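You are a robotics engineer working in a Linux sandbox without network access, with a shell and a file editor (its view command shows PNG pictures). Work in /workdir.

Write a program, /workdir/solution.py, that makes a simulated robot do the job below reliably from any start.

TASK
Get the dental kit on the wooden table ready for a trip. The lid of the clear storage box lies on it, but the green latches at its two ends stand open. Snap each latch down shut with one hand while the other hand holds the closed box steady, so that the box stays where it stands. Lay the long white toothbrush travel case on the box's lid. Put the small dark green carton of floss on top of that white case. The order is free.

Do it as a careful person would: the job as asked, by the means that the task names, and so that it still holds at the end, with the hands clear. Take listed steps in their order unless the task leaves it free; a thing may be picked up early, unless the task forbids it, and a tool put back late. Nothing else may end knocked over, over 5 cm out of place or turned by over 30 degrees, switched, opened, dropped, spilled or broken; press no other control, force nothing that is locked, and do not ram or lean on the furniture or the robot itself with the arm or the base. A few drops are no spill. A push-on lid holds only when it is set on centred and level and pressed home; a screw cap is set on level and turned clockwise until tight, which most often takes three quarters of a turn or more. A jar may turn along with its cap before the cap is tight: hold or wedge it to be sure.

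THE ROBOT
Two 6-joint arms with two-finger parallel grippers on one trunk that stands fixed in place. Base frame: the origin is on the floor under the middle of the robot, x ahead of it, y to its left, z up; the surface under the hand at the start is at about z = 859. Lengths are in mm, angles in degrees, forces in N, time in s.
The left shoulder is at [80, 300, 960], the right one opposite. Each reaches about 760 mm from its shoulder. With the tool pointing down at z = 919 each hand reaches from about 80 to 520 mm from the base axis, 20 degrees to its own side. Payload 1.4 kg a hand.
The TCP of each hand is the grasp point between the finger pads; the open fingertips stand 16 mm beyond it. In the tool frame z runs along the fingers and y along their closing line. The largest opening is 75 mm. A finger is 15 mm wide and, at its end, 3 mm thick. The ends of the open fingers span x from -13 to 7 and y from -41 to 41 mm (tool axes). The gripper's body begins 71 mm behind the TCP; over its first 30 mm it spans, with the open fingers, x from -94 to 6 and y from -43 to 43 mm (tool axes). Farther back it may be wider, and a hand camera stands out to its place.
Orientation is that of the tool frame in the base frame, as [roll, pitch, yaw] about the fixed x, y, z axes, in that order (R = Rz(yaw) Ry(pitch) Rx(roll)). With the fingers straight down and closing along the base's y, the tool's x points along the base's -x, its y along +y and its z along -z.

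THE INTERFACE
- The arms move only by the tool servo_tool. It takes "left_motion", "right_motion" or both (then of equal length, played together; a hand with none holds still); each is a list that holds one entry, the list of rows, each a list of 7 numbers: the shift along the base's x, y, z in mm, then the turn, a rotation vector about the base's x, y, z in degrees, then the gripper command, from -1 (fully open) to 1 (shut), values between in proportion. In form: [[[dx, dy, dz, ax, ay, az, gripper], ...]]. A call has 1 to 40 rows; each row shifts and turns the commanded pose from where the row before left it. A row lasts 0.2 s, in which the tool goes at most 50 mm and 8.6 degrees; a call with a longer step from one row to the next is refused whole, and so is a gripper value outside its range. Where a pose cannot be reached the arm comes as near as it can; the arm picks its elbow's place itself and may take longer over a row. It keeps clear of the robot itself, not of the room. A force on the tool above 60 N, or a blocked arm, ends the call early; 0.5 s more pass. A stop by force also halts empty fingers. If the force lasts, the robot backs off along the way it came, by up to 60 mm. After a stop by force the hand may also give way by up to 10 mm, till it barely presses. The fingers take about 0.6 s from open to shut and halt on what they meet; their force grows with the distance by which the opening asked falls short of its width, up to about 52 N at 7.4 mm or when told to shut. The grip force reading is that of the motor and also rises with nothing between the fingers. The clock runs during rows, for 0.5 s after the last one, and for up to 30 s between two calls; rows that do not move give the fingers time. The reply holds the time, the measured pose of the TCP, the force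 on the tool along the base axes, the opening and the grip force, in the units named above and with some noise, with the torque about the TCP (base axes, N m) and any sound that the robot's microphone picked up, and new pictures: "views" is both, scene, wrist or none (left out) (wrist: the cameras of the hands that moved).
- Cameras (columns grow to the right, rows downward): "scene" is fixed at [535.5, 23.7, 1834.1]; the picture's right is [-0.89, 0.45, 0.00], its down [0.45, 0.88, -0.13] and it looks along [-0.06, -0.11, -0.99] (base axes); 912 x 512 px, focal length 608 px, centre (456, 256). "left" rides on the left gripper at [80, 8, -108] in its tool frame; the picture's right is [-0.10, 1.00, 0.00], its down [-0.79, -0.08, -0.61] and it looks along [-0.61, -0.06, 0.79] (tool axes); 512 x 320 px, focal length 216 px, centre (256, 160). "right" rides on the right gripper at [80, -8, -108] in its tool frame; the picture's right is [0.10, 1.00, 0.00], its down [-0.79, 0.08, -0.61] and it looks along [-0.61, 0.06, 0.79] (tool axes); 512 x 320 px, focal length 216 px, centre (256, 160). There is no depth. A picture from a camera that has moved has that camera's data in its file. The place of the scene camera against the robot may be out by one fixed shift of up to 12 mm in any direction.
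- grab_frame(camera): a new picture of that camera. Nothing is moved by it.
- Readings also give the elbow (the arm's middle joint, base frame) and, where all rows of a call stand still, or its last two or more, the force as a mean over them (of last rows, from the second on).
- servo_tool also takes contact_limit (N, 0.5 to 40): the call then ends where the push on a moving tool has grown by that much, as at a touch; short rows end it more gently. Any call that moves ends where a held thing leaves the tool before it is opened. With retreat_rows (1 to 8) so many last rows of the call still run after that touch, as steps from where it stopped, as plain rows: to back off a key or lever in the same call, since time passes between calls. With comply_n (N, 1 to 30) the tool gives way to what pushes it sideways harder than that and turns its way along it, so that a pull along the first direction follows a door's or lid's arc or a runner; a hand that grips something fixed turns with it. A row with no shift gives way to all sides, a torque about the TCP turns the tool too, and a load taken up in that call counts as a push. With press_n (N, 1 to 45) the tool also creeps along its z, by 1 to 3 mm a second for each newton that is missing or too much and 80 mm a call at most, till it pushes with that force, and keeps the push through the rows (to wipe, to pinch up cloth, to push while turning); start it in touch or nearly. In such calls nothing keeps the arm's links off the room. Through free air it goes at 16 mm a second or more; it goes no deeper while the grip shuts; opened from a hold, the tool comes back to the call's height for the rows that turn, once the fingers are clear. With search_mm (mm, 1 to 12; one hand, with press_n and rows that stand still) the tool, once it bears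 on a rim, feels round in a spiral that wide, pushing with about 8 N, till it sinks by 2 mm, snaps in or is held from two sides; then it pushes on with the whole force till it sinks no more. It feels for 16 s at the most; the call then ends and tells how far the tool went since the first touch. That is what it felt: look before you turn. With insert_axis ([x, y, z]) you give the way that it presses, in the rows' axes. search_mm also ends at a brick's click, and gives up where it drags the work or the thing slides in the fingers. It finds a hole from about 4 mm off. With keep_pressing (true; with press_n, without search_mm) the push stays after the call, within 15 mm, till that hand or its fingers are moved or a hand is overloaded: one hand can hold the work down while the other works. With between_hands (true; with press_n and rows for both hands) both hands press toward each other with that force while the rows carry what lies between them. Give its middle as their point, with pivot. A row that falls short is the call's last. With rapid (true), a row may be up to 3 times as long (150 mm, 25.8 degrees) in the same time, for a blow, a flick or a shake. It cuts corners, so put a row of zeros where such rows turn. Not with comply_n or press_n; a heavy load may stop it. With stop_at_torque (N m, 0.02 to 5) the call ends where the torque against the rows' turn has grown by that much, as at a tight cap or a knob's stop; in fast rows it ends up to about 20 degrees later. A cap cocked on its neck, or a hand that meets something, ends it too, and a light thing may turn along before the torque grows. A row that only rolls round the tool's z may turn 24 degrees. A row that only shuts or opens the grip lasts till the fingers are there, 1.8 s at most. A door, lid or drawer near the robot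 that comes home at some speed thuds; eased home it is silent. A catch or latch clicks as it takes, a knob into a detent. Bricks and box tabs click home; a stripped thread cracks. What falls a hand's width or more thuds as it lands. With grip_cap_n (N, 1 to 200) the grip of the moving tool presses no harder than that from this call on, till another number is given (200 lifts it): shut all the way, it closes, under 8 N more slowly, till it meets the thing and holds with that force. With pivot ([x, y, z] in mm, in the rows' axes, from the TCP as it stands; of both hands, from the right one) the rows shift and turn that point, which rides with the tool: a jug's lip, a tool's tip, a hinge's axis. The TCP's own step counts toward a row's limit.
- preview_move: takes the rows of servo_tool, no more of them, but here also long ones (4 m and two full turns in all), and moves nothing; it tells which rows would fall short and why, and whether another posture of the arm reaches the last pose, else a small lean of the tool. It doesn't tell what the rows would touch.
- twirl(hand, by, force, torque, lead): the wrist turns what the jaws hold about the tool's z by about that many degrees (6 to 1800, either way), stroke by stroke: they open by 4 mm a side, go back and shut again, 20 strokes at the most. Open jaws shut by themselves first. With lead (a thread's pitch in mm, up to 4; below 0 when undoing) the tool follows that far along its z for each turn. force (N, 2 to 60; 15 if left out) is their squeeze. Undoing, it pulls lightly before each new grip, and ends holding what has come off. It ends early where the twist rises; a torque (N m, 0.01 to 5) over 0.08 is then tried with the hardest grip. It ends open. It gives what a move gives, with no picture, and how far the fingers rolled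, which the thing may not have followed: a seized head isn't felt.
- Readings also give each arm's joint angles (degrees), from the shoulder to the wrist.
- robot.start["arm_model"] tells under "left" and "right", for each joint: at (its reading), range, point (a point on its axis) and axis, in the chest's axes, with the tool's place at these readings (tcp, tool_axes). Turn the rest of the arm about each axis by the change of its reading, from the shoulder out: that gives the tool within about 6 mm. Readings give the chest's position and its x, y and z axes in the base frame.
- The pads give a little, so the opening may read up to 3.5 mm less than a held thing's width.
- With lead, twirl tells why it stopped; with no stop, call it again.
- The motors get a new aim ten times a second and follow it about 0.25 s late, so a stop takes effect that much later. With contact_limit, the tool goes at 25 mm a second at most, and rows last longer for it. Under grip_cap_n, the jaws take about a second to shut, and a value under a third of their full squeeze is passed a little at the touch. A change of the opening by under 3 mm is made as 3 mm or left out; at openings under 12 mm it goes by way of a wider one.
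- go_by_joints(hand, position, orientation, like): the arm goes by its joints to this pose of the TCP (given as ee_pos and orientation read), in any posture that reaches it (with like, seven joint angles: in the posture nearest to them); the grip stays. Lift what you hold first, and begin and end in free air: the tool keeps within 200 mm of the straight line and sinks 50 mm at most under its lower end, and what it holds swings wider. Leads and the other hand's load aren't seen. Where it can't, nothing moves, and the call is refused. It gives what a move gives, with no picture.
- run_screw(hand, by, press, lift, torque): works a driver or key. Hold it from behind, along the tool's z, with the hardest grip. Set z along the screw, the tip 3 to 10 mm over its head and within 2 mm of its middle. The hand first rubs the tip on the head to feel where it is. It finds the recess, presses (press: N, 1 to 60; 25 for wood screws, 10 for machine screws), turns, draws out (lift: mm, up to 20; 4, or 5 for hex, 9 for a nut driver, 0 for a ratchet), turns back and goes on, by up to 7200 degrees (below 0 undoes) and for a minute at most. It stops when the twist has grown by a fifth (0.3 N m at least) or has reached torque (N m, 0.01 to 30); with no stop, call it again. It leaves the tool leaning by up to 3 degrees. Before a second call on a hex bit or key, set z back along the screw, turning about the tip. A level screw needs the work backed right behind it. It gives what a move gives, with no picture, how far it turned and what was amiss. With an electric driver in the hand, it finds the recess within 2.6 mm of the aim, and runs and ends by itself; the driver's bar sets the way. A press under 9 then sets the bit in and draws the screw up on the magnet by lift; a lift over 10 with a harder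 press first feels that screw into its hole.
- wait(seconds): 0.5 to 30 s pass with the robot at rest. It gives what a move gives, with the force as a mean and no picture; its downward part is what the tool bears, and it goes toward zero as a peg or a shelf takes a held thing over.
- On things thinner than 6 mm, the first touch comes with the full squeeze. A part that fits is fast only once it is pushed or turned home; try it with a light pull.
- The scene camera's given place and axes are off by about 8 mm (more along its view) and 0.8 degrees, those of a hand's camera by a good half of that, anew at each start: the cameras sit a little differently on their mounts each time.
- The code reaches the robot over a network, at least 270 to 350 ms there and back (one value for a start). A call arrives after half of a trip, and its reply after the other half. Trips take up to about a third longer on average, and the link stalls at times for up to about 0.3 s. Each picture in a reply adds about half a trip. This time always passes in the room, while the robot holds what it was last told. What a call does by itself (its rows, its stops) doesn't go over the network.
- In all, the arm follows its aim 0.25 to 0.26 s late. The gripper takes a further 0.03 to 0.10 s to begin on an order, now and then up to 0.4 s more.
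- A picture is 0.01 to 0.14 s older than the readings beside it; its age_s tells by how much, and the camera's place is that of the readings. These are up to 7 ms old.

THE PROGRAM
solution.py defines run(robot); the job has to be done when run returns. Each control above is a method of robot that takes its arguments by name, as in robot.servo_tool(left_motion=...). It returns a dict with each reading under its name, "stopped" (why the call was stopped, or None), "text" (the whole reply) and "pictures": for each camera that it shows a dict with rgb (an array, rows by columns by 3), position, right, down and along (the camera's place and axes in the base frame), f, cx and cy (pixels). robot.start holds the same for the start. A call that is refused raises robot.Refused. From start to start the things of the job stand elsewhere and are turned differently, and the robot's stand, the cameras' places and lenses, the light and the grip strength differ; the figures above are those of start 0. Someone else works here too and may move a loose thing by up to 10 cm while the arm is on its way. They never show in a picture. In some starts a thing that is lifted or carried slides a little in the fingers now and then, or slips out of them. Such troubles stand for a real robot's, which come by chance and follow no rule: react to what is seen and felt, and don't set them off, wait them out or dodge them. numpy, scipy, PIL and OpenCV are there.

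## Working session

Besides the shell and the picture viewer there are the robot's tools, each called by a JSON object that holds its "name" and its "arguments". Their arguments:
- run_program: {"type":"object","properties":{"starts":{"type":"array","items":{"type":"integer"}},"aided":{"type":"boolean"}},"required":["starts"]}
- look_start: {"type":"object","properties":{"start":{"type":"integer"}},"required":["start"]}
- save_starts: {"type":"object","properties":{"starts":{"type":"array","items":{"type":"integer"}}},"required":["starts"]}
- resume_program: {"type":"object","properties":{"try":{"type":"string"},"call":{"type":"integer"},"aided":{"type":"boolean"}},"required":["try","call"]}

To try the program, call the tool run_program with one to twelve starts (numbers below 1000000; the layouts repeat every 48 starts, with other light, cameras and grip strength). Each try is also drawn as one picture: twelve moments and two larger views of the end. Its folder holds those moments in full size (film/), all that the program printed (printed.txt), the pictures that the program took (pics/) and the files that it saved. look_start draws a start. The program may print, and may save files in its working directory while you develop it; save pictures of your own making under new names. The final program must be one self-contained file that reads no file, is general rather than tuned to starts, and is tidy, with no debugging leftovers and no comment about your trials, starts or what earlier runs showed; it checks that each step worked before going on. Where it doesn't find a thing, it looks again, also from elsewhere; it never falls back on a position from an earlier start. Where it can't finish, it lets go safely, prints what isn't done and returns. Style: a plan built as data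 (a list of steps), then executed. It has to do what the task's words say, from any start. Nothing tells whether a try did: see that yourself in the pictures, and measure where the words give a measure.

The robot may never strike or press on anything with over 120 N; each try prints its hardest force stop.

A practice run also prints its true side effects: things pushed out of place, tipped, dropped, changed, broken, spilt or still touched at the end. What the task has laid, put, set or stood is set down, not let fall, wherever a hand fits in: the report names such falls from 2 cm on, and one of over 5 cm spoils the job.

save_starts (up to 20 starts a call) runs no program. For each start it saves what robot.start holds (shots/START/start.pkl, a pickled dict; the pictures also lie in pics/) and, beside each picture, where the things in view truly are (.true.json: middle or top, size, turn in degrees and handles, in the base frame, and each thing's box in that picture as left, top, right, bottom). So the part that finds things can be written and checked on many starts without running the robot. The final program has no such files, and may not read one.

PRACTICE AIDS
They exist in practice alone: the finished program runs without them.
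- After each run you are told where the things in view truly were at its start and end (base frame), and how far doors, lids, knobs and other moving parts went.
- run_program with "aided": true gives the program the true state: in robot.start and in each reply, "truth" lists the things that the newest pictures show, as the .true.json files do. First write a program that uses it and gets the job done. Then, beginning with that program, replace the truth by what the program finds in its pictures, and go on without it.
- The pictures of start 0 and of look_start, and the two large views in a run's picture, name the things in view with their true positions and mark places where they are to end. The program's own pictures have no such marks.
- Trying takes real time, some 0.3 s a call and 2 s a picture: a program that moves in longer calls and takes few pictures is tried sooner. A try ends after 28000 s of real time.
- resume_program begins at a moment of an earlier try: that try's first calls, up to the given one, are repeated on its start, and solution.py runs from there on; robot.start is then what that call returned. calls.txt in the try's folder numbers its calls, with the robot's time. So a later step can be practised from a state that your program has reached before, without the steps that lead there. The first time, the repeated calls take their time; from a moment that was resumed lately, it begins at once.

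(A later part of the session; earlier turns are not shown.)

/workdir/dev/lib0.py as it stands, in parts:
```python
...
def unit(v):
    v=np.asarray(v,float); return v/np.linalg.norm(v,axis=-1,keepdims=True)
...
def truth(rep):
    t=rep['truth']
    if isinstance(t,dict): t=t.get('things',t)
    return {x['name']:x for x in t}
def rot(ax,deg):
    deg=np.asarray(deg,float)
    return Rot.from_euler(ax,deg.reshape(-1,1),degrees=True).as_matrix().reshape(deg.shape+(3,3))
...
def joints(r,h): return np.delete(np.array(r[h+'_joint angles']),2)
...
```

{"name": "run_program", "arguments": {"starts": [0,4,14], "aided": true}}

```text
start 0: the program ran to its end; ended at 102 s after 32 calls; force stops 0; side effects: none; picture: runs/004_start0/film.png
truly, at the start (base frame, mm): clear storage box middle [530.0, -64.0, 894.0], turned -166.0 degrees; clear box front latch middle [501.0, 75.0, 941.0], turned to 90.0 degrees (shut 0.0, open 90.0); clear box back latch middle [568.0, -200.0, 941.0], turned to 90.0 degrees (shut 0.0, open 90.0); toothbrush travel case middle [553.0, -347.0, 875.0], turned 84.0 degrees; clear box lid middle [530.0, -64.0, 935.0], turned -166.0 degrees; mint floss pack middle [471.0, 200.0, 868.0], turned -138.0 degrees; floss picks box middle [539.0, -103.0, 878.0], turned -166.0 degrees; toothbrush middle [562.0, -69.0, 901.0], turned -166.0 degrees; throat lozenges pack middle [620.0, 112.0, 878.0], turned 173.0 degrees; whitening strips box middle [499.0, 0.0, 878.0], turned -166.0 degrees; guest towel middle [588.0, -559.0, 859.0], its own corners [[351.0, -373.0, 860.0], [311.0, -662.0, 862.0], [808.0, -734.0, 860.0], [848.0, -445.0, 860.0]], 100% lying open; battery tester button middle [753.0, -289.0, 879.0], slid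 to -0.0 (shut 0.0, open 2.0); cotton scarf middle [708.0, 484.0, 859.0], its own corners [[485.0, 765.0, 860.0], [434.0, 271.0, 861.0], [929.0, 207.0, 860.0], [980.0, 701.0, 860.0]], 100% lying open; battery tester middle [771.0, -279.0, 870.0], turned -105.0 degrees; rechargeable battery middle [763.0, -125.0, 870.0], turned -93.0 degrees; rechargeable battery middle [767.0, -94.0, 870.0], turned -97.0 degrees
truly, at the end (base frame, mm): clear storage box middle [530.0, -64.0, 894.0], turned -166.0 degrees; clear box front latch middle [501.0, 75.0, 941.0], turned to 90.0 degrees (shut 0.0, open 90.0); clear box back latch middle [568.0, -200.0, 941.0], turned to 90.0 degrees (shut 0.0, open 90.0); toothbrush travel case middle [553.0, -347.0, 875.0], turned 84.0 degrees; clear box lid middle [530.0, -64.0, 935.0], turned -166.0 degrees; mint floss pack middle [471.0, 200.0, 868.0], turned -138.0 degrees; guest towel middle [588.0, -559.0, 859.0], its own corners [[351.0, -373.0, 860.0], [311.0, -662.0, 862.0], [808.0, -734.0, 860.0], [848.0, -445.0, 860.0]], 100% lying open
truly, parts that move: clear box front latch turns from 0 (shut) to 90 (open) degrees: 90 at the start, 90 to 90 on the way, 90 at the end; clear box back latch turns from 0 (shut) to 90 (open) degrees: 90 at the start, 90 to 90 on the way, 90 at the end; battery tester button slides from 0 (shut) to 2 (open) mm: -0 at the start, -0 to -0 on the way, -0 at the end
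 [469.8 125.6 988.2] err [-0.9 -1.   1.1] [ 0.2 -0.6 -0.4] F [-6.3, 1.7, -2.2] w 0.0 None 
left8 l t 33.0 p [ 400.6  185.2 1025.6] err [ 1.8 -0.  -2.6] [-0.2  0.8 -0.3] F [1.9, -0.4, 1.3] w 0.0 None 
left9 l t 37.0 p [417.9  56.6 997.2] err [-0.7  2.6  0.7] [-0.3 -0.5  0.7] F [-2.0, 3.5, -1.6] w 0.0 None 
left10 l t 38.7 p [ 412.3   16.8 1005.4] err [-0.7 -1.4 -6.7] [0.2 0.7 0.4] F [5.1, -5.5, 2.2] w 0.0 None 
left11 l t 44.5 p [536.6  84.4 980.8] err [-1.3 -0.4 -6.8] [ 0.8  0.6 -0.4] F [0.5, -2.1, -0.2] w 0.0 None 
left12 l t 48.8 p [ 433.4  131.5 1000. ] err [ 0.1 -0.3 -7.2] [-0.2  0.9  0.5] F [1.1, 0.9, -1.0] w 0.0 None 
left13 l t 51.6 p [ 424.7   49.1 1009.7] err [ 1.1  2.4 -5.4] [0.7 0.2 0.5] F [1.5, -1.7, -0.4] w 0.0 None 
back l t 56.9 p [ 252.2  482.2 1049.6] err [ 2.2  2.2 -0.4] [ 0.6  0.2 -0.4] F [2.5, 0.4, 1.5] w 0.0 None 
right0 r t 60.4 p [ 419.9 -162.7 1020.7] err [-0.3 -0.5  0.5] [ 0.1 -0.4 -0.4] F [-8.6, -4.4, -3.9] w 75.0 None 
right1 r t 63.0 p [ 553.8 -278.1 1009.6] err [ 1.  -2.5 -4. ] [-0.4  0.8 -0.3] F [4.5, 0.5, 1.6] w 75.0 None 
right2 r t 68.3 p [ 429.2 -173.6 1018.9] err [-0.1 -1.2  3. ] [ 0.3 -0.4  0.1] F [-3.0, -0.5, -2.1] w 0.0 None 
right3 r t 70.5 p [ 498.7 -219.1 1019.1] err [-0.5  0.3  3.4] [-0.7 -0.5 -0.2] F [-5.9, 1.2, -1.8] w 0.0 None 
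right4 r t 73.0 p [ 481.4 -134.4 1059.5] err [ 1.1  1.4 -3.4] [0.  0.7 0.4] F [7.4, 3.6, 3.8] w 0.0 None 
right5 r t 75.0 p [ 498.8 -266.8 1034.4] err [ 0.6 -0.8 -2. ] [-0.1  0.9 -0.5] F [4.1, 0.0, 0.5] w 0.0 None 
right6 r t 77.1 p [ 407.9 -147.8  993.7] err [ 1.9  0.4 -2.3] [ 0.1 -0.2 -0. ] F [3.3, 1.0, 1.9] w 0.0 None 
right7 r t 79.3 p [ 556.2 -197.4 1017.1] err [-2.8 -2.  -1.8] [-0.4  0.4 -0.4] F [-9.2, 1.1, -3.9] w 0.0 None 
right8 r t 81.5 p [ 424.2 -296.5  994.8] err [ 2.6  3.  -2.8] [ 0.5  0.3 -0.2] F [8.4, -1.9, 1.4] w 0.0 None 
right9 r t 85.0 p [ 452.  -313.3 1004.8] err [ 0.  -0.1 -1.3] [ 0.3  0.6 -0.4] F [4.4, -0.6, 3.0] w 0.0 None 
right10 r t 87.4 p [ 556.9 -244.1 1053.8] err [-0.5 -0.4  4.4] [ 0.7 -0.6 -0. ] F [-8.7, -3.5, -4.8] w 0.0 None 
right11 r t 92.5 p [ 432.5 -196.1 1043.9] err [ 0.6  0.8 -3.3] [-0.5  0.8 -0.1] F [4.2, 0.3, 1.9] w 0.0 None 
right12 r t 96.7 p [ 471.8 -128.9 1045. ] err [-0.8 -0.1  2.6] [ 0.8 -0.2 -0.3] F [-6.3, -4.2, -3.7] w 0.0 None 
right13 r t 98.2 p [ 417.5 -152.3 1028.2] err [3.  4.7 0.4] [-0.5 -0.   0.4] F [4.4, 2.9, 3.0] w 0.0 None 
back r t 101.8 p [ 251.6 -482.5 1048.5] err [ 1.6 -2.5 -1.5] [-0.1  0.1 -0.1] F [3.0, -1.5, 0.5] w 0.0 None

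start 4: the program ran to its end; ended at 103 s after 32 calls; force stops 0; side effects: none; picture: runs/004_start4/film.png
truly, at the start (base frame, mm): clear storage box middle [552.0, 52.0, 901.0], turned 163.0 degrees; clear box front latch middle [599.0, 186.0, 948.0], turned to 90.0 degrees (shut 0.0, open 90.0); clear box back latch middle [515.0, -84.0, 948.0], turned to 90.0 degrees (shut 0.0, open 90.0); toothbrush travel case middle [491.0, -228.0, 882.0], turned 13.0 degrees; clear box lid middle [552.0, 52.0, 942.0], turned 163.0 degrees; mint floss pack middle [405.0, 143.0, 875.0], turned -23.0 degrees; throat lozenges pack middle [556.0, 235.0, 887.0], turned 176.0 degrees; whitening strips box middle [559.0, 123.0, 885.0], turned 163.0 degrees; guest towel middle [598.0, -509.0, 867.0], its own corners [[353.0, -333.0, 867.0], [326.0, -623.0, 869.0], [825.0, -674.0, 867.0], [853.0, -384.0, 868.0]], 100% lying open; floss picks box middle [540.0, 14.0, 885.0], turned 163.0 degrees; toothbrush middle [577.0, 32.0, 909.0], turned 163.0 degrees; battery tester button middle [751.0, -232.0, 886.0], slid to -0.0 (shut 0.0, open 2.0); cotton scarf middle [674.0, 538.0, 867.0], its own corners [[439.0, 810.0, 867.0], [410.0, 314.0, 868.0], [907.0, 271.0, 867.0], [937.0, 766.0, 867.0]], 100% lying open; battery tester middle [769.0, -221.0, 877.0], turned -102.0 degrees; rechargeable battery middle [755.0, -67.0, 877.0], turned -90.0 degrees; rechargeable battery middle [766.0, 87.0, 877.0], turned -98.0 degrees
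truly, at the end (base frame, mm): clear storage box middle [552.0, 52.0, 901.0], turned 163.0 degrees; clear box front latch middle [599.0, 186.0, 948.0], turned to 90.0 degrees (shut 0.0, open 90.0); clear box back latch middle [515.0, -84.0, 948.0], turned to 90.0 degrees (shut 0.0, open 90.0); toothbrush travel case middle [491.0, -228.0, 882.0], turned 13.0 degrees; clear box lid middle [552.0, 52.0, 942.0], turned 163.0 degrees; mint floss pack middle [405.0, 143.0, 875.0], turned -23.0 degrees; guest towel middle [598.0, -509.0, 867.0], its own corners [[353.0, -333.0, 867.0], [326.0, -623.0, 869.0], [825.0, -674.0, 867.0], [853.0, -384.0, 868.0]], 100% lying open; throat lozenges pack middle [556.0, 235.0, 887.0], turned 176.0 degrees
truly, parts that move: clear box front latch turns from 0 (shut) to 90 (open) degrees: 90 at the start, 90 to 90 on the way, 90 at the end; clear box back latch turns from 0 (shut) to 90 (open) degrees: 90 at the start, 90 to 90 on the way, 90 at the end; battery tester button slides from 0 (shut) to 2 (open) mm: -0 at the start, -0 to -0 on the way, -0 at the end
t 30.8 p [497.  168.9 989.6] err [-0.4  0.8 -3.7] [-0.2  0.7  0.1] F [3.8, -0.6, 0.7] w 0.0 None 
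left8 l t 33.6 p [491.4 243.4 996.2] err [-1.3  0.8  2.1] [ 0.5 -0.4 -0.3] F [-8.3, 0.3, -4.5] w 0.0 None 
left9 l t 37.2 p [441.5 169.7 999.2] err [ 0.9 -0.3 -4.3] [-0.2  0.4  0.5] F [7.5, -5.0, 3.7] w 0.0 None 
left10 l t 39.0 p [ 431.7  128.  1001.1] err [0.2 1.5 1.6] [ 0.3 -0.1 -0.1] F [-3.8, 2.2, -1.8] w 0.0 None 
left11 l t 41.8 p [ 474.4   52.7 1045.7] err [ 0.3  2.4 -5.6] [-0.3  0.8  0.3] F [2.1, -2.2, -0.6] w 0.0 None 
left12 l t 43.7 p [ 456.6  140.8 1032.6] err [ 0.5 -1.4  3.5] [-0.8 -0.6 -0.7] F [0.6, -1.6, 0.8] w 0.0 None 
left13 l t 45.3 p [ 436.1  132.8 1016.5] err [ 1.1 -1.4 -2.6] [ 0.1  0.7 -0.4] F [3.1, -2.6, 1.2] w 0.0 None 
back l t 50.3 p [ 250.6  481.7 1050.3] err [0.6 1.7 0.3] [ 0.6 -0.  -0.3] F [0.4, 0.6, -0.3] w 0.0 None 
right0 r t 55.0 p [556.6 -97.9 996.5] err [-3.3 -1.1  1.9] [-0.1  0.3 -0.6] F [-4.3, -2.1, -2.1] w 74.9 None 
right1 r t 59.7 p [ 457.5 -142.6 1010.6] err [ 2.2  1.2 -3.6] [-0.6  0.   0.4] F [9.9, 0.9, 2.0] w 74.9 None 
right2 r t 62.1 p [ 447.4  -58.7 1016.1] err [ 1.8  0.  -6. ] [0.  0.7 0.1] F [3.0, 0.1, 0.5] w 0.0 None 
right3 r t 67.8 p [ 573.6 -160.1 1026.3] err [-1.2 -0.5  5.7] [ 0.2 -0.3 -0.4] F [-1.3, -0.1, 1.4] w 0.0 None 
right4 r t 72.6 p [ 521.2 -148.  1038.9] err [ 1.   2.  -4.5] [-0.2  0.3  0.7] F [3.8, 1.8, 1.9] w 0.0 None 
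right5 r t 74.6 p [ 427.6  -31.8 1005.7] err [-0.4  0.4  2.7] [ 0.3 -0.4  0.4] F [-3.5, -1.4, -1.5] w 0.0 None 
right6 r t 76.8 p [ 578.5  -79.9 1027.1] err [-2.5 -0.5  1.2] [-0.3  0.2 -0.4] F [-8.1, -0.9, -2.8] w 0.0 None 
right7 r t 79.1 p [ 442.9 -180.9 1000.8] err [-0.7  2.6 -3.8] [0.1 0.7 0.2] F [-4.6, -0.7, -2.3] w 0.0 None 
right8 r t 82.6 p [ 474.2 -197.6 1011.5] err [ 0.2 -0.4 -1.6] [ 0.1  0.7 -0.2] F [1.9, 0.0, 0.7] w 0.0 None 
right9 r t 87.1 p [ 451.4  -80.9 1054.3] err [-2.5 -0.   0.1] [-0.4 -0.6  0.3] F [-6.4, 1.3, -2.6] w 0.0 None 
right10 r t 90.9 p [ 436.1  -41.8 1037.6] err [-0.4 -0.8  2.8] [ 0.8 -0.1 -0.4] F [-3.4, -2.6, -2.4] w 0.0 None 
right11 r t 94.6 p [ 505.4 -116.7 1014.8] err [-0.   0.5 -3.5] [-0.5  0.5  0.2] F [2.5, 0.6, 1.6] w 0.0 None 
right12 r t 96.4 p [ 444.2 -154.9 1017.9] err [-2.1  1.6  1.9] [ 0.  -0.4 -0.3] F [0.2, 0.6, 1.1] w 0.0 None 
right13 r t 98.5 p [ 511.7 -166.7 1019.9] err [ 1.1  3.8 -2.8] [0.1 0.7 0. ] F [4.3, 0.7, 2.1] w 0.0 None 
back r t 102.3 p [ 253.  -479.7 1050.5] err [3.  0.3 0.5] [-0.2 -0.1  0.1] F [2.5, -0.4, 0.6] w 0.0 None

start 14: the program ran to its end; ended at 108 s after 32 calls; force stops 0; side effects: none; picture: runs/004_start14/film.png
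truly, at the start (base frame, mm): clear storage box middle [572.0, 31.0, 903.0], turned 145.0 degrees; clear box front latch middle [657.0, 144.0, 950.0], turned to 90.0 degrees (shut 0.0, open 90.0); clear box back latch middle [495.0, -89.0, 950.0], turned to 90.0 degrees (shut 0.0, open 90.0); toothbrush travel case middle [477.0, -171.0, 885.0], turned -90.0 degrees; clear box lid middle [572.0, 31.0, 944.0], turned 145.0 degrees; mint floss pack middle [409.0, 204.0, 878.0], turned -178.0 degrees; guest towel middle [585.0, -421.0, 869.0], its own corners [[345.0, -239.0, 869.0], [310.0, -528.0, 871.0], [807.0, -593.0, 869.0], [843.0, -303.0, 870.0]], 100% lying open; throat lozenges pack middle [609.0, 276.0, 889.0], turned 174.0 degrees; whitening strips box middle [599.0, 97.0, 887.0], turned 145.0 degrees; floss picks box middle [549.0, -2.0, 887.0], turned 145.0 degrees; toothbrush middle [590.0, 4.0, 911.0], turned 145.0 degrees
truly, at the end (base frame, mm): clear storage box middle [572.0, 31.0, 903.0], turned 145.0 degrees; clear box front latch middle [657.0, 144.0, 950.0], turned to 90.0 degrees (shut 0.0, open 90.0); clear box back latch middle [495.0, -89.0, 950.0], turned to 90.0 degrees (shut 0.0, open 90.0); toothbrush travel case middle [477.0, -171.0, 885.0], turned -90.0 degrees; clear box lid middle [572.0, 31.0, 944.0], turned 145.0 degrees; mint floss pack middle [409.0, 204.0, 878.0], turned -178.0 degrees; guest towel middle [585.0, -421.0, 869.0], its own corners [[345.0, -239.0, 869.0], [310.0, -528.0, 871.0], [807.0, -593.0, 869.0], [843.0, -303.0, 870.0]], 100% lying open; throat lozenges pack middle [609.0, 276.0, 889.0], turned 174.0 degrees
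truly, parts that move: clear box front latch turns from 0 (shut) to 90 (open) degrees: 90 at the start, 90 to 90 on the way, 90 at the end; clear box back latch turns from 0 (shut) to 90 (open) degrees: 90 at the start, 90 to 90 on the way, 90 at the end; battery tester button slides from 0 (shut) to 2 (open) mm: -0 at the start, -0 to -0 on the way, -0 at the end
.3 146.  990.5] err [-0.1 -1.1 -4.8] [-0.1  1.   0.2] F [3.0, -1.8, 0.3] w 0.0 None 
left8 l t 33.0 p [ 459.7  149.7 1007.9] err [-0.9  0.7  2.4] [-0.5 -0.3  0.2] F [-5.6, 3.5, -3.5] w 0.0 None 
left9 l t 35.2 p [ 495.1   31.6 1057.9] err [1.  2.3 4.6] [-0.  -0.4  0.7] F [-5.5, 5.0, -4.2] w 0.0 None 
left10 l t 37.1 p [ 455.2  109.4 1017.5] err [ 0.2 -3.8 -3.6] [ 0.2  0.7 -0.7] F [3.6, -4.4, 2.3] w 0.0 None 
left11 l t 42.9 p [ 580.   178.5 1002.9] err [ 0.1 -1.3  6.3] [ 0.1 -0.7 -0.3] F [-0.2, -0.1, 1.6] w 0.0 None 
left12 l t 47.4 p [ 477.4  224.9 1011.5] err [ 2.1 -1.9 -4.7] [-0.4  0.3  0.3] F [-2.1, 1.8, -2.4] w 0.0 None 
left13 l t 50.2 p [ 466.5  142.8 1020.1] err [ 0.9  1.1 -4. ] [0.5 0.5 0.3] F [4.3, -2.8, 2.7] w 0.0 None 
back l t 55.5 p [ 252.8  482.  1050.4] err [2.8 2.  0.4] [ 0.2  0.2 -0.5] F [2.4, 1.2, 1.5] w 0.0 None 
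right0 r t 60.1 p [ 592.6 -183.6 1024.3] err [-2.2 -3.   1.7] [-0.   0.2 -0.8] F [-5.7, -2.2, -2.2] w 75.0 None 
right1 r t 65.0 p [ 541.5 -168.9 1039.9] err [ 1.3  2.1 -5.5] [-0.1  0.5  0.6] F [5.7, 0.6, 1.6] w 75.0 None 
right2 r t 67.2 p [ 449.7  -52.3 1010.3] err [1.7 0.9 5.3] [ 0.6 -0.9  0.1] F [-0.7, -0.2, 0.1] w 0.0 None 
right3 r t 69.5 p [ 600.9 -101.6 1033. ] err [-0.1 -1.2  5.1] [-0.2 -0.5 -0.3] F [-12.6, -0.6, -3.7] w 0.0 None 
right4 r t 71.7 p [ 466.3 -202.8 1003. ] err [ 2.7  1.7 -3.6] [ 0.3  0.6 -0.4] F [6.8, 0.2, 1.0] w 0.0 None 
right5 r t 75.1 p [ 494.9 -218.7 1012.3] err [ 0.9 -0.5 -2.8] [ 0.3  0.7 -0.5] F [5.4, -0.6, 2.5] w 0.0 None 
right6 r t 79.5 p [ 472.1 -102.2 1055.5] err [-1.8 -0.3 -0.7] [-0.5 -0.3  0. ] F [-3.7, -0.1, -2.1] w 0.0 None 
right7 r t 83.4 p [ 456.7  -63.3 1038.8] err [ 0.2 -1.3  2. ] [ 0.6 -0.1 -0.4] F [-6.3, -4.6, -4.7] w 0.0 None 
right8 r t 87.1 p [ 526.1 -137.7 1013.2] err [ 0.7  0.5 -7.1] [-0.7  0.7  0.4] F [3.3, 1.0, 0.9] w 0.0 None 
right9 r t 88.9 p [ 465.5 -175.7 1019.6] err [-0.8  1.8  1.6] [-0.1 -0.4 -0.1] F [1.9, 1.2, 0.7] w 0.0 None 
right10 r t 91.0 p [ 531.7 -189.2 1020.9] err [ 1.1  2.3 -3.8] [0.3 0.9 0.2] F [4.8, 1.0, 1.5] w 0.0 None 
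right11 r t 95.6 p [ 477.2 -113.5 1036.5] err [ 0.5 -0.7  0.1] [ 0.9 -0.2 -0.5] F [-1.0, -1.6, -1.0] w 0.0 None 
right12 r t 97.8 p [477.4 -85.3 997.5] err [ 1.  -2.1 -4.3] [-0.1  0.4 -0.8] F [4.1, 3.0, 1.5] w 0.0 None 
right13 r t 103.7 p [ 530.1 -172.4 1013.2] err [-1.   0.6  0.4] [-0.4 -0.3  0.2] F [-10.6, 0.9, -3.7] w 0.0 None 
back r t 107.3 p [ 255.7 -480.4 1049.6] err [ 5.7 -0.4 -0.4] [ 0.  -0.4  0. ] F [3.6, -2.8, 3.5] w 0.0 None
```

```bash
cd /workdir && python3 -c "import matplotlib; print(matplotlib.__version__)"; cat > dev/col.py <<'E'
import json,pickle,numpy as np,cv2
np.set_printoptions(suppress=True,precision=2,linewidth=220)
names={'clear box front latch':'latch','clear box back latch':'latch','mint floss pack':'floss','throat lozenges pack':'loz','toothbrush travel case':'case','battery tester':'tester'}
def hsv(c): return cv2.cvtColor(np.float32(c).reshape(1,1,3)/255,cv2.COLOR_RGB2HSV).ravel()
for i in range(36):
    s=pickle.load(open(f'shots/{i}/start.pkl','rb')); p=s['pictures']['scene']; im=p['rgb']
    o=f'{i:2d}'; off=[]
    C=np.array([p['right'],p['down'],p['along']])
    g=np.array([[x,y,860] for x in range(420,750,10) for y in range(-250,250,10)]); q=(g-p['position'])@C.T; uv=(q[:,:2]/q[:,2:]*p['f']+[456,256]).astype(int); uv=uv[(uv>=0).all(1)&(uv<[912,512]).all(1)]
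    px=im[uv[:,1],uv[:,0]]; H=cv2.cvtColor(np.float32(px)[None]/255,cv2.COLOR_RGB2HSV)[0]; w=np.median(px[(H[:,0]>15)&(H[:,0]<65)&(H[:,1]>.3)],0)
    h=hsv(w); o+=f' wood {h[0]:3.0f} {h[1]:.2f} {h[2]:.2f}'
    T={t['name']:t for t in json.load(open(f'shots/{i}/pics/000_scene.true.json'))['things']}
    for n in ['clear box back latch','mint floss pack','throat lozenges pack','toothbrush travel case']:
        if n not in T: o+=' | '+' '*19; continue
        l,t,r,b=T[n]['box']; cx,cy=(l+r)//2,(t+b)//2; k=4 if 'pack' not in n else 8
        h=hsv(np.median(im[cy-k:cy+k,cx-k:cx+k].reshape(-1,3),0)); o+=f' | {names[n]:5s} {h[0]:3.0f} {h[1]:.2f} {h[2]:.2f}'
        q=C@(np.array(T[n]['centre'])-p['position']); off.append(np.array([(l+r)/2,(t+b)/2])-(q[:2]/q[2]*p['f']+[456,256]))
    print(o,np.median(off,0).round(0))
E
python3 dev/col.py
```

```text
 0 wood  31 0.56 0.62 | latch  70 0.75 0.42 | floss 137 0.86 0.45 | loz     2 0.94 0.72 | case   27 0.23 0.77 [-1. -6.]
 1 wood  36 0.57 0.72 | latch  75 0.87 0.56 | floss 137 0.88 0.65 | loz     9 0.84 0.82 | case   43 0.26 0.92 [3. 2.]
 2 wood  49 0.44 0.64 | latch  84 0.82 0.62 | floss 143 0.85 0.25 | loz    10 0.88 0.62 | case  135 0.09 0.85 [ 2. -6.]
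 3 wood  29 0.56 0.75 | latch  66 0.75 0.56 | floss 124 0.60 0.20 | loz     8 0.83 0.74 | case   25 0.27 0.91 [-1. -2.]
 4 wood  39 0.49 0.71 | latch  79 0.76 0.66 | floss 143 0.77 0.71 | loz    14 0.82 0.63 | case   56 0.18 0.89 [6. 1.]
 5 wood  32 0.42 0.81 | latch  75 0.73 0.62 | floss 146 0.89 0.72 | loz     9 0.81 0.78 | case   77 0.04 0.94 [-5. -1.]
 6 wood  35 0.39 0.93 | latch  76 0.71 0.67 | floss 140 0.77 0.77 | loz     5 0.77 0.91 | case  113 0.03 0.99 [0. 4.]
 7 wood  32 0.45 0.58 | latch  78 0.74 0.45 | floss 139 0.83 0.52 | loz   356 0.91 0.74 | case   26 0.09 0.76 [-16.  -4.]
 8 wood  40 0.49 0.69 | latch  78 0.82 0.53 | floss 144 0.82 0.64 | loz     8 0.90 0.84 | case   67 0.11 0.90 [-13.  -5.]
 9 wood  41 0.46 0.69 | latch  78 0.71 0.60 | floss 121 0.66 0.32 | loz     1 0.78 0.43 | case   60 0.20 0.88 [-5.  0.]
10 wood  39 0.58 0.78 | latch  76 0.78 0.67 | floss  74 0.28 0.18 | loz     6 0.81 0.43 | case   51 0.16 0.95 [ 0. 16.]
11 wood  31 0.46 0.84 | latch  70 0.77 0.59 | floss 135 0.69 0.69 | loz     7 0.86 0.93 | case   60 0.13 1.00 [ 1. 10.]
12 wood  44 0.45 0.73 | latch  84 0.80 0.62 | floss 110 0.63 0.18 | loz    14 0.93 0.40 | case   91 0.13 0.89 [-3.  6.]
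13 wood  37 0.50 0.75 | latch  78 0.74 0.74 | floss 146 0.86 0.67 | loz     9 0.96 0.80 | case   54 0.17 0.95 [6. 4.]
14 wood  43 0.48 0.65 | latch  79 0.77 0.58 | floss 139 0.74 0.42 | loz    11 0.87 0.71 | case   60 0.18 0.86 [-13.   3.]
15 wood  33 0.53 0.70 | latch  74 0.77 0.64 | floss  81 0.21 0.16 | loz     3 0.90 0.75 | case   33 0.19 0.94 [-6.  7.]
16 wood  37 0.52 0.74 | latch  76 0.72 0.55 | floss 143 0.76 0.42 | loz    12 0.95 0.76 | case   42 0.21 0.86 [-5.  4.]
17 wood  37 0.55 0.73 | latch  74 0.82 0.64 | floss  70 0.35 0.13 | loz    11 0.94 0.56 | case   59 0.17 1.00 [-12.  10.]
18 wood  31 0.54 0.71 | latch  74 0.83 0.57 | floss 148 0.95 0.41 | loz     8 0.96 0.82 | case   32 0.27 0.96 [-4. -4.]
19 wood  31 0.51 0.64 | latch  72 0.81 0.45 | floss 127 0.75 0.22 | loz     4 0.87 0.76 | case   37 0.23 0.88 [5. 4.]
20 wood  42 0.50 0.67 | latch  80 0.78 0.60 | floss 139 0.80 0.59 | loz     9 0.86 0.67 | case   59 0.15 0.83 [ 1. -6.]
21 wood  44 0.47 0.71 | latch  82 0.71 0.63 | floss 135 0.73 0.50 | loz    11 0.70 0.66 | case   80 0.12 0.87 [-0. -2.]
22 wood  38 0.55 0.78 | latch  78 0.79 0.73 | floss 143 0.81 0.53 | loz    11 0.87 0.78 | case   56 0.12 0.93 [ 5. -8.]
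23 wood  36 0.48 0.85 | latch  76 0.69 0.69 | floss 146 0.73 0.67 | loz     9 0.90 0.89 | case   60 0.06 1.00 [-10.  -7.]
24 wood  38 0.49 0.73 | latch  77 0.76 0.62 | floss 146 0.84 0.60 | loz     9 0.97 0.83 | case   53 0.20 1.00 [-7. -0.]
25 wood  32 0.50 0.68 | latch  72 0.73 0.53 | floss 139 0.86 0.59 | loz     1 0.92 0.88 | case   36 0.21 0.93 [-14.  -1.]
26 wood  35 0.58 0.82 | latch  74 0.82 0.69 | floss 136 0.82 0.63 | loz     5 0.82 0.97 | case   39 0.15 0.95 [ 1. -3.]
27 wood  39 0.48 0.88 | latch  75 0.72 0.70 | floss 145 0.79 0.68 | loz     5 0.77 0.90 | case  157 0.02 0.98 [-12.  -2.]
28 wood  36 0.49 0.79 | latch  75 0.80 0.61 | floss 149 0.96 0.53 | loz    13 0.92 0.61 | case   52 0.12 1.00 [-4.  1.]
29 wood  33 0.48 0.76 | latch  73 0.75 0.63 | floss 113 0.56 0.25 | loz     7 0.86 0.89 | case   47 0.22 1.00 [ 4. -5.]
30 wood  35 0.52 0.69 | latch  73 0.68 0.54 | floss 132 0.76 0.23 | loz    27 0.60 0.65 | case   34 0.17 0.94 [ 9. -0.]
31 wood  39 0.48 0.82 | latch  80 0.73 0.69 | floss 120 0.55 0.26 | loz     7 0.83 0.46 | case   51 0.12 0.99 [8. 3.]
32 wood  32 0.49 0.58 | latch  74 0.84 0.47 | floss 122 0.62 0.22 | loz     7 0.89 0.74 | case   35 0.21 0.80 [ -1. -10.]
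33 wood  42 0.41 0.64 | latch  85 0.69 0.65 | floss 146 0.75 0.20 | loz    10 0.82 0.49 | case   66 0.09 0.94 [12.  1.]
34 wood  30 0.48 0.77 | latch  66 0.76 0.60 | floss 134 0.81 0.26 | loz     4 0.84 0.83 | case   36 0.08 0.93 [1. 5.]
35 wood  40 0.51 0.63 | latch  80 0.76 0.60 | floss 138 0.83 0.30 | loz    21 0.38 0.15 | case   41 0.14 0.90 [6. 2.]Traceback (most recent call last):
  File "<string>", line 1, in <module>
    import matplotlib; print(matplotlib.__version__)
    ^^^^^^^^^^^^^^^^^
ModuleNotFoundError: No module named 'matplotlib'
```

```bash
cd /workdir && cat > dev/vis0.py <<'E'
import sys; sys.path.insert(0,'dev')
from lib0 import *
from scipy import ndimage as ndi
from scipy.optimize import least_squares
np.set_printoptions(suppress=True,precision=2,linewidth=220)
WOOD=np.array([.75,.60,.38])
def balance(rgb):
    f=rgb.astype(np.float32)/255; H=cv2.cvtColor(f,cv2.COLOR_RGB2HSV)
    m=(H[...,0]>22)&(H[...,0]<56)&(H[...,1]>.36)&(H[...,1]<.75)&(H[...,2]>.3)
    px=f[m]; v=px.max(1); w=np.median(px[v>np.median(v)],0)
    return (f*(WOOD/w)).astype(np.float32)
def masks(f):
    H=cv2.cvtColor(cv2.GaussianBlur(f,(0,0),.6),cv2.COLOR_RGB2HSV); h,s,v=H.transpose(2,0,1)
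    return dict(latch=(h>58)&(h<95)&(s>.52)&(v>.12),floss=(h>105)&(h<168)&(s>.5)&(v>.09),loz=((h<16)|(h>350))&(s>.68)&(v>.15),case=(s<.31)&(v>.4),dark=(v<.27)&(s<.5))
def cuboid(a,b):
    return np.array([[x,y,z] for x in (a[0],b[0]) for y in (a[1],b[1]) for z in (a[2],b[2])],float)
def case_pts(w,l,h,n=3.0,ch=2.):
    t=np.radians(np.arange(0,360,15)+7.5); sx=np.sign(np.cos(t))*abs(np.cos(t))**(2/n); sz=np.sign(np.sin(t))*abs(np.sin(t))**(2/n)
    return np.concatenate([np.c_[sx*(w/2-c),np.full(len(t),s*(l/2-e)),sz*(h/2-c)] for s in(1,-1) for c,e in((0,ch),(ch,0))])
def models(T,lp=(40,0,29,2,8),cp=(3,2)):
    M=[]
    a,b=[np.array(T[f'clear box {k} latch']['pivot']) for k in('front','back')]
    c=(a+b+2*np.array(T['clear box lid']['centre']))/4; c[2]=a[2]
    d=sum(np.array(T['clear box front latch'][k]).ravel()-np.array(T['clear box back latch'][k]).ravel() for k in('pivot','centre','handles')); n=unit(d); u=np.cross(n,[0,0,1])
    for s in(1,-1):
        M.append(('latch',c+s*127.6*n+5*u+cuboid((-lp[0],lp[1],lp[3]),(lp[0],lp[2],lp[4]))@np.array([u,s*n,[0,0,1]])))
    for k,nm in(('floss','mint floss pack'),('loz','throat lozenges pack'),('case','toothbrush travel case')):
        t=T[nm]; s=np.array(t['size'])/2
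        P=cuboid(-s,s) if k!='case' else case_pts(*t['size'],*cp)
        M.append((k,P@rot('z',t['yaw']).T+t['centre']))
    return M
def cam(p): return np.array(p['position']),Rot.from_matrix(np.array([p['right'],p['down'],p['along']]).T).as_matrix()
def proj(X,c,C,p):
    q=(X-c)@C; return q[:,:2]/np.maximum(q[:,2:],1)*p['f']+[p['cx']-.5,p['cy']-.5]
def samp(im,P):
    return cv2.remap(im,P[...,0].astype(np.float32),P[...,1].astype(np.float32),cv2.INTER_LINEAR,borderMode=cv2.BORDER_REPLICATE)
def edges(uv,f,blob,hid,reach):
    I=cv2.convexHull(uv.astype(np.float32),returnPoints=False).ravel(); J=np.roll(I,-1)
    ln=np.linalg.norm(uv[J]-uv[I],axis=1); cs=np.r_[0,np.cumsum(ln)]; s=(np.arange(48)+.5)/48*cs[-1]
    k=np.searchsorted(cs,s)-1; w=(s-cs[k])/ln[k]; i,j=I[k],J[k]
    P=uv[i]*(1-w[:,None])+uv[j]*w[:,None]; N=unit(uv[j]-uv[i])[:,::-1]*[1,-1]; N*=np.sign(((P-uv.mean(0))*N).sum(1))[:,None]
    t=np.arange(-reach,reach+.1,.5); m=samp(blob,P[:,None]+t[:,None]*N[:,None])>.5
    cr=m[:,:-1]&~m[:,1:]; cost=np.where(cr,abs(t[:-1]),1e9); e=cost.argmin(1); ok=cost.min(1)<1e8
    Q=P+(t[e]+.25)[:,None]*N
    t2=np.arange(-2.5,2.6,.5); L=Q[:,None]+t2[:,None]*N[:,None]; col=samp(f,L); ok&=samp(hid,L).max(1)<.5
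    a,b=col[:,:2].mean(1),col[:,-2:].mean(1); d=a-b; al=np.clip(((col-b[:,None])*d[:,None]).sum(2)/((d*d).sum(1)[:,None]+1e-6),0,1)
    Q=Q+((al.mean(1)-.5)*5.5)[:,None]*N
    return i[ok],j[ok],w[ok],Q[ok],N[ok]
def prep(p):
    f=balance(p['rgb']); ms=masks(f)
    n,lab=cv2.connectedComponents(cv2.morphologyEx(ms['dark'].astype(np.uint8),cv2.MORPH_OPEN,np.ones((3,3))))
    hid=(lab==lab[310,256])&(lab>0) if f.shape[0]==320 else lab<0
    hid[:2]=hid[-2:]=1; hid[:,:2]=hid[:,-2:]=1
    return f,ms,hid.astype(np.float32)
def pickblob(m,uv,hid,maxd=45):
    pm=np.zeros(m.shape,np.uint8); cv2.fillConvexPoly(pm,cv2.convexHull(np.clip(uv,-3000,3000).astype(np.int32)),1); full=cv2.contourArea(cv2.convexHull(uv.astype(np.float32))); pm=(pm>0)&(hid<.5)
    if pm.sum()<max(60,.3*full): return None
    c=np.array(ndi.center_of_mass(pm))[::-1]
    n,lab,st,ce=cv2.connectedComponentsWithStats(cv2.morphologyEx(ndi.binary_fill_holes(m).astype(np.uint8),cv2.MORPH_OPEN,np.ones((3,3))))
    if n<2: return None
    cost=np.linalg.norm(ce[1:]-c,axis=1)/maxd+abs(np.log(st[1:,4]/pm.sum())); k=cost.argmin()
    if cost[k]>1.1: return None
    return (lab==k+1).astype(np.float32),ce[k+1]-c
def fitcam(p,M,draw=None):
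    f,ms,hid=prep(p); c0,C0=cam(p); x=np.zeros(6)
    def pose(x): return c0+x[:3],Rot.from_rotvec(x[3:],degrees=True).as_matrix()@C0
    B=[(k,X,pickblob(ms[n],proj(X,c0,C0,p),hid)) for k,(n,X) in enumerate(M) if ((X-c0)@C0)[:,2].min()>20]; B=[b for b in B if b[2]]
    if not B: return None
    for it,reach in enumerate((12,10,6,4,3)):
        E=[(k,X,edges(proj(X,*pose(x),p)+(sh if it==0 else 0),f,bl,hid,reach)) for k,X,(bl,sh) in B]
        X3=np.concatenate([X[i]*(1-w[:,None])+X[j]*w[:,None] for _,X,(i,j,w,Q,N) in E]); Q=np.concatenate([e[2][3] for e in E]); N=np.concatenate([e[2][4] for e in E])
        r=least_squares(lambda x:np.r_[((proj(X3,*pose(x),p)-Q)*N).sum(1),x[:3]/40,x[3:]/10],x,loss='soft_l1' if it<2 else 'cauchy',f_scale=.7); x=r.x
    if draw is not None:
        im=cv2.resize(p['rgb'],None,fx=2,fy=2,interpolation=cv2.INTER_CUBIC)
        for n,X in M: cv2.polylines(im,[cv2.convexHull((np.clip(proj(X,*pose(x),p),-2000,2000)*2*16+8).astype(np.int32))],True,(255,0,255),1,cv2.LINE_AA,4)
        for q in Q: cv2.circle(im,tuple((q*2+1).astype(int).tolist()),1,(0,0,255),-1)
        draw.append(im)
    sd=np.sqrt(np.diag(np.linalg.inv(r.jac.T@r.jac+1e-9*np.eye(6))))
    return dict(x=x,sd=sd,pose=pose(x),names=[M[b[0]][0] for b in B],res=np.median(abs(r.fun)),E=[(k,e) for k,_,e in E],p=p)
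E
cat > dev/a1.py <<'E'
import sys; sys.path.insert(0,'dev')
from vis0 import *
out={}
for s in (0,4,14):
    L=pickle.load(open(f'runs/004_start{s}/log.pkl','rb')); T=truth(dict(L)['park']); M=models(T); dr=[]; out[s]=(T,[])
    for tag,r in L[1:]:
        for h,p in r['pictures'].items():
            F=fitcam(p,M,dr if h!='scene' else None)
            if not F: continue
            if h=='scene': print(s,tag,F['x'],F['sd'],F['res'].round(2)); continue
            c0,C0=cam(p); c,C=F['pose']; t=np.array(r[h+'_ee_pos']); dt=c+C@C0.T@(t-c0)-t
            F.update(h=h,r={k:v for k,v in r.items() if k!='pictures'},dt=dt); out[s][1].append(F)
            if s==0: print(tag,'dTCP',dt.round(1),'drot',F['x'][3:].round(1),'sd',F['sd'][3:].max().round(1),len(F['names']),F['res'].round(2),joints(r,h).round(0))
    if s==0: cv2.imwrite('dev/z.png',np.vstack([np.hstack(dr[i:i+2]) for i in (0,15)])[...,::-1])
pickle.dump(out,open('dev/fits.pkl','wb'))
E
python3 dev/a1.py
```

```text
Traceback (most recent call last):
  File "/workdir/dev/a1.py", line 5, in <module>
    L=pickle.load(open(f'runs/004_start{s}/log.pkl','rb')); T=truth(dict(L)['park']); M=models(T); dr=[]; out[s]=(T,[])
                                                                                        ~~~~~~^^^
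  File "/workdir/dev/vis0.py", line 28, in models
    t=T[nm]; s=np.array(t['size'])/2
      ~^^^^
KeyError: 'throat lozenges pack'
```

View /workdir/dev/z.png

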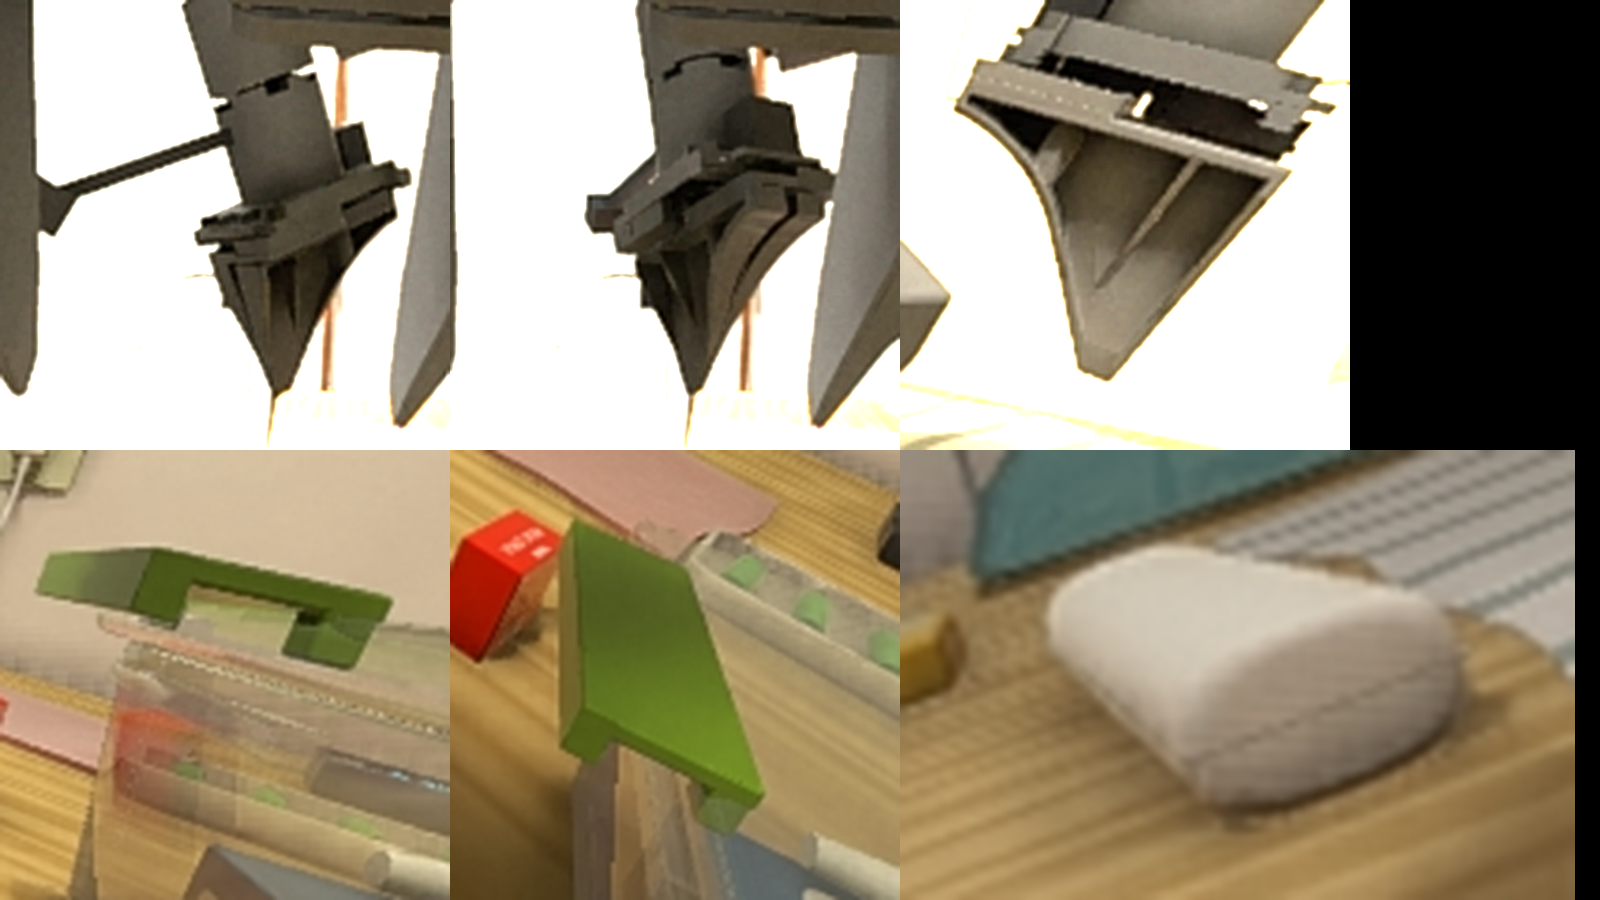

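```bash
cd /workdir && sed -i "s/T=truth(dict(L)\['park'\])/T={k:v for _,r in L for k,v in truth(r).items()}/" dev/a1.py && python3 dev/a1.py
```

```text
0 park [  4.34 -20.02   1.46   1.75  -0.01  -0.65] [9.43 4.01 1.06 0.23 0.57 0.09] 0.64
left0 dTCP [-2.4 10.4  5.1] drot [ 0.4  0.2 -0.2] sd 0.5 3 0.66 [19. 13. 91. 54. 60. 66.]
left1 dTCP [-14.2  -1.1   7.3] drot [ 1.5 -1.8  2. ] sd 1.3 2 0.29 [ 14.  43.  37.  66.  77. -49.]
left2 dTCP [-8.9  2.3  1.9] drot [-0.  -1.1  0.8] sd 0.9 2 0.28 [ 39.  15.  83.  56. 105. -13.]
left3 dTCP [-8.7  0.4  3.8] drot [-0.2 -1.8  0.3] sd 1.5 3 0.35 [ 32.  33.  62.  66. 108. -65.]
left4 dTCP [-13.3  -9.2 116.3] drot [-15.    2.3   2.7] sd 5.6 1 0.56 [ 39.  30.  62.  72. 110.  91.]
left5 dTCP [-16.1   3.8   7.6] drot [ 0.7 -0.9  1.6] sd 0.3 4 0.49 [ 15.  11.  80.  62.  82. -21.]
left6 dTCP [-7.4  3.4  4.8] drot [5.5 1.5 0.8] sd 1.5 1 0.13 [ 35.  15.  95.  26.  92. -39.]
left7 dTCP [-2.7  0.5  2.9] drot [ 0.4 -1.   0.3] sd 0.3 4 0.39 [22. 39. 49. 78. 87. -5.]
left8 dTCP [-13.5   6.3   8.2] drot [-0.2 -0.8  0.2] sd 0.5 3 0.51 [ 24.  10.  84.  66. 107.  21.]
left9 dTCP [-6.5  5.4 11.5] drot [ 0.8 -0.8  1.1] sd 0.8 2 0.25 [ 45.  34.  59.  80. 105. -64.]
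left10 dTCP [-8.7  2.9 11.4] drot [ 1.1 -1.1  1.1] sd 0.8 2 0.28 [ 53.  33.  65.  72. 115. -75.]
left11 dTCP [-12.9  -1.   11.9] drot [-1.4 -2.5  0.1] sd 0.3 2 0.17 [ 25.  27.  77.  40. 106.  72.]
left12 dTCP [ -6.3 -18.5  29.1] drot [5.1 3.4 3.9] sd 1.8 2 0.33 [ 38.  23.  78.  63. 117. -33.]
left13 dTCP [-5.7  7.2 10.5] drot [ 0.6 -0.2  1.1] sd 0.8 2 0.24 [ 44.  22.  77.  64. 100. -86.]
right0 dTCP [-13.1 -13.7  -3.9] drot [-0.3  0.7 -2.7] sd 0.6 2 0.3 [ 21.  21.  70.  75.  82. -33.]
right1 dTCP [ 6.8 -4.8 -3.2] drot [-2.7  3.3  0.3] sd 4.7 1 0.16 [ -0.  18.  87.  38.  67. -82.]
right2 dTCP [-13.8   8.8  11.9] drot [-1.4  3.4 -3.1] sd 3.0 1 0.19 [ 9. 23. 69. 81. 82. 71.]
right3 dTCP [-8.6 -4.1 -0.6] drot [ 3.2  1.5 -1.1] sd 0.5 2 0.29 [-3. 40. 49. 81. 59. 33.]
right4 dTCP [-7.3 18.6 -2.3] drot [-3.2  2.9 -3.8] sd 2.3 1 0.24 [ 23.  19.  68.  67. 108.  84.]
right5 dTCP [ -6.9  -3.4 -10. ] drot [ 4.   0.8 -0.9] sd 0.4 2 0.44 [-3.  9. 91. 42. 83. 57.]
right6 dTCP [-24.1   3.6   0.5] drot [ 1.   1.7 -1.8] sd 4.9 1 0.17 [ 15.   6. 100.  52.  83.  67.]
right7 dTCP [-8.9 -3.1  4.9] drot [ 4.4  1.7 -0.5] sd 0.4 2 0.18 [-1. 27. 77. 40. 63. 61.]
right8 dTCP [ -5.8   1.1 -11.5] drot [ 2.7  0.4 -2. ] sd 0.6 2 0.33 [-10.  21.  78.  73.  73.  21.]
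right9 dTCP [ -4.8  -1.7 -16.6] drot [ 1.7  0.6 -2.9] sd 0.6 2 0.17 [ -1.  -5. 113.  28.  81. -43.]
right10 dTCP [ -8.1 -15.   -3.6] drot [ 0.8 -0.8 -2.3] sd 1.2 2 0.34 [ 16.  39.  41.  74. 106. -58.]
right11 dTCP [-22.8  -7.2  -3.4] drot [ 5.3 -0.2  0. ] sd 4.6 2 0.29 [ -3.  -1. 107.  40.  59.  74.]
right12 dTCP [-13.6  -7.7  -4.3] drot [-0.7  1.3 -3.2] sd 0.7 3 0.43 [ 28.  23.  65.  62. 102.  -8.]
right13 dTCP [ -9.9  -9.4 -13.2] drot [ 0.4  0.2 -1.4] sd 0.4 4 0.5 [24. 13. 80. 62. 95.  0.]
4 park [-66.18  48.28  16.89  -3.03  -3.58   1.02] [11.72 11.62  5.49  0.68  0.74  0.19] 0.36
14 park [-26.82 -14.35 -32.48   0.75  -3.39   0.11] [5.53 6.24 3.31 0.38 0.35 0.14] 0.47
```

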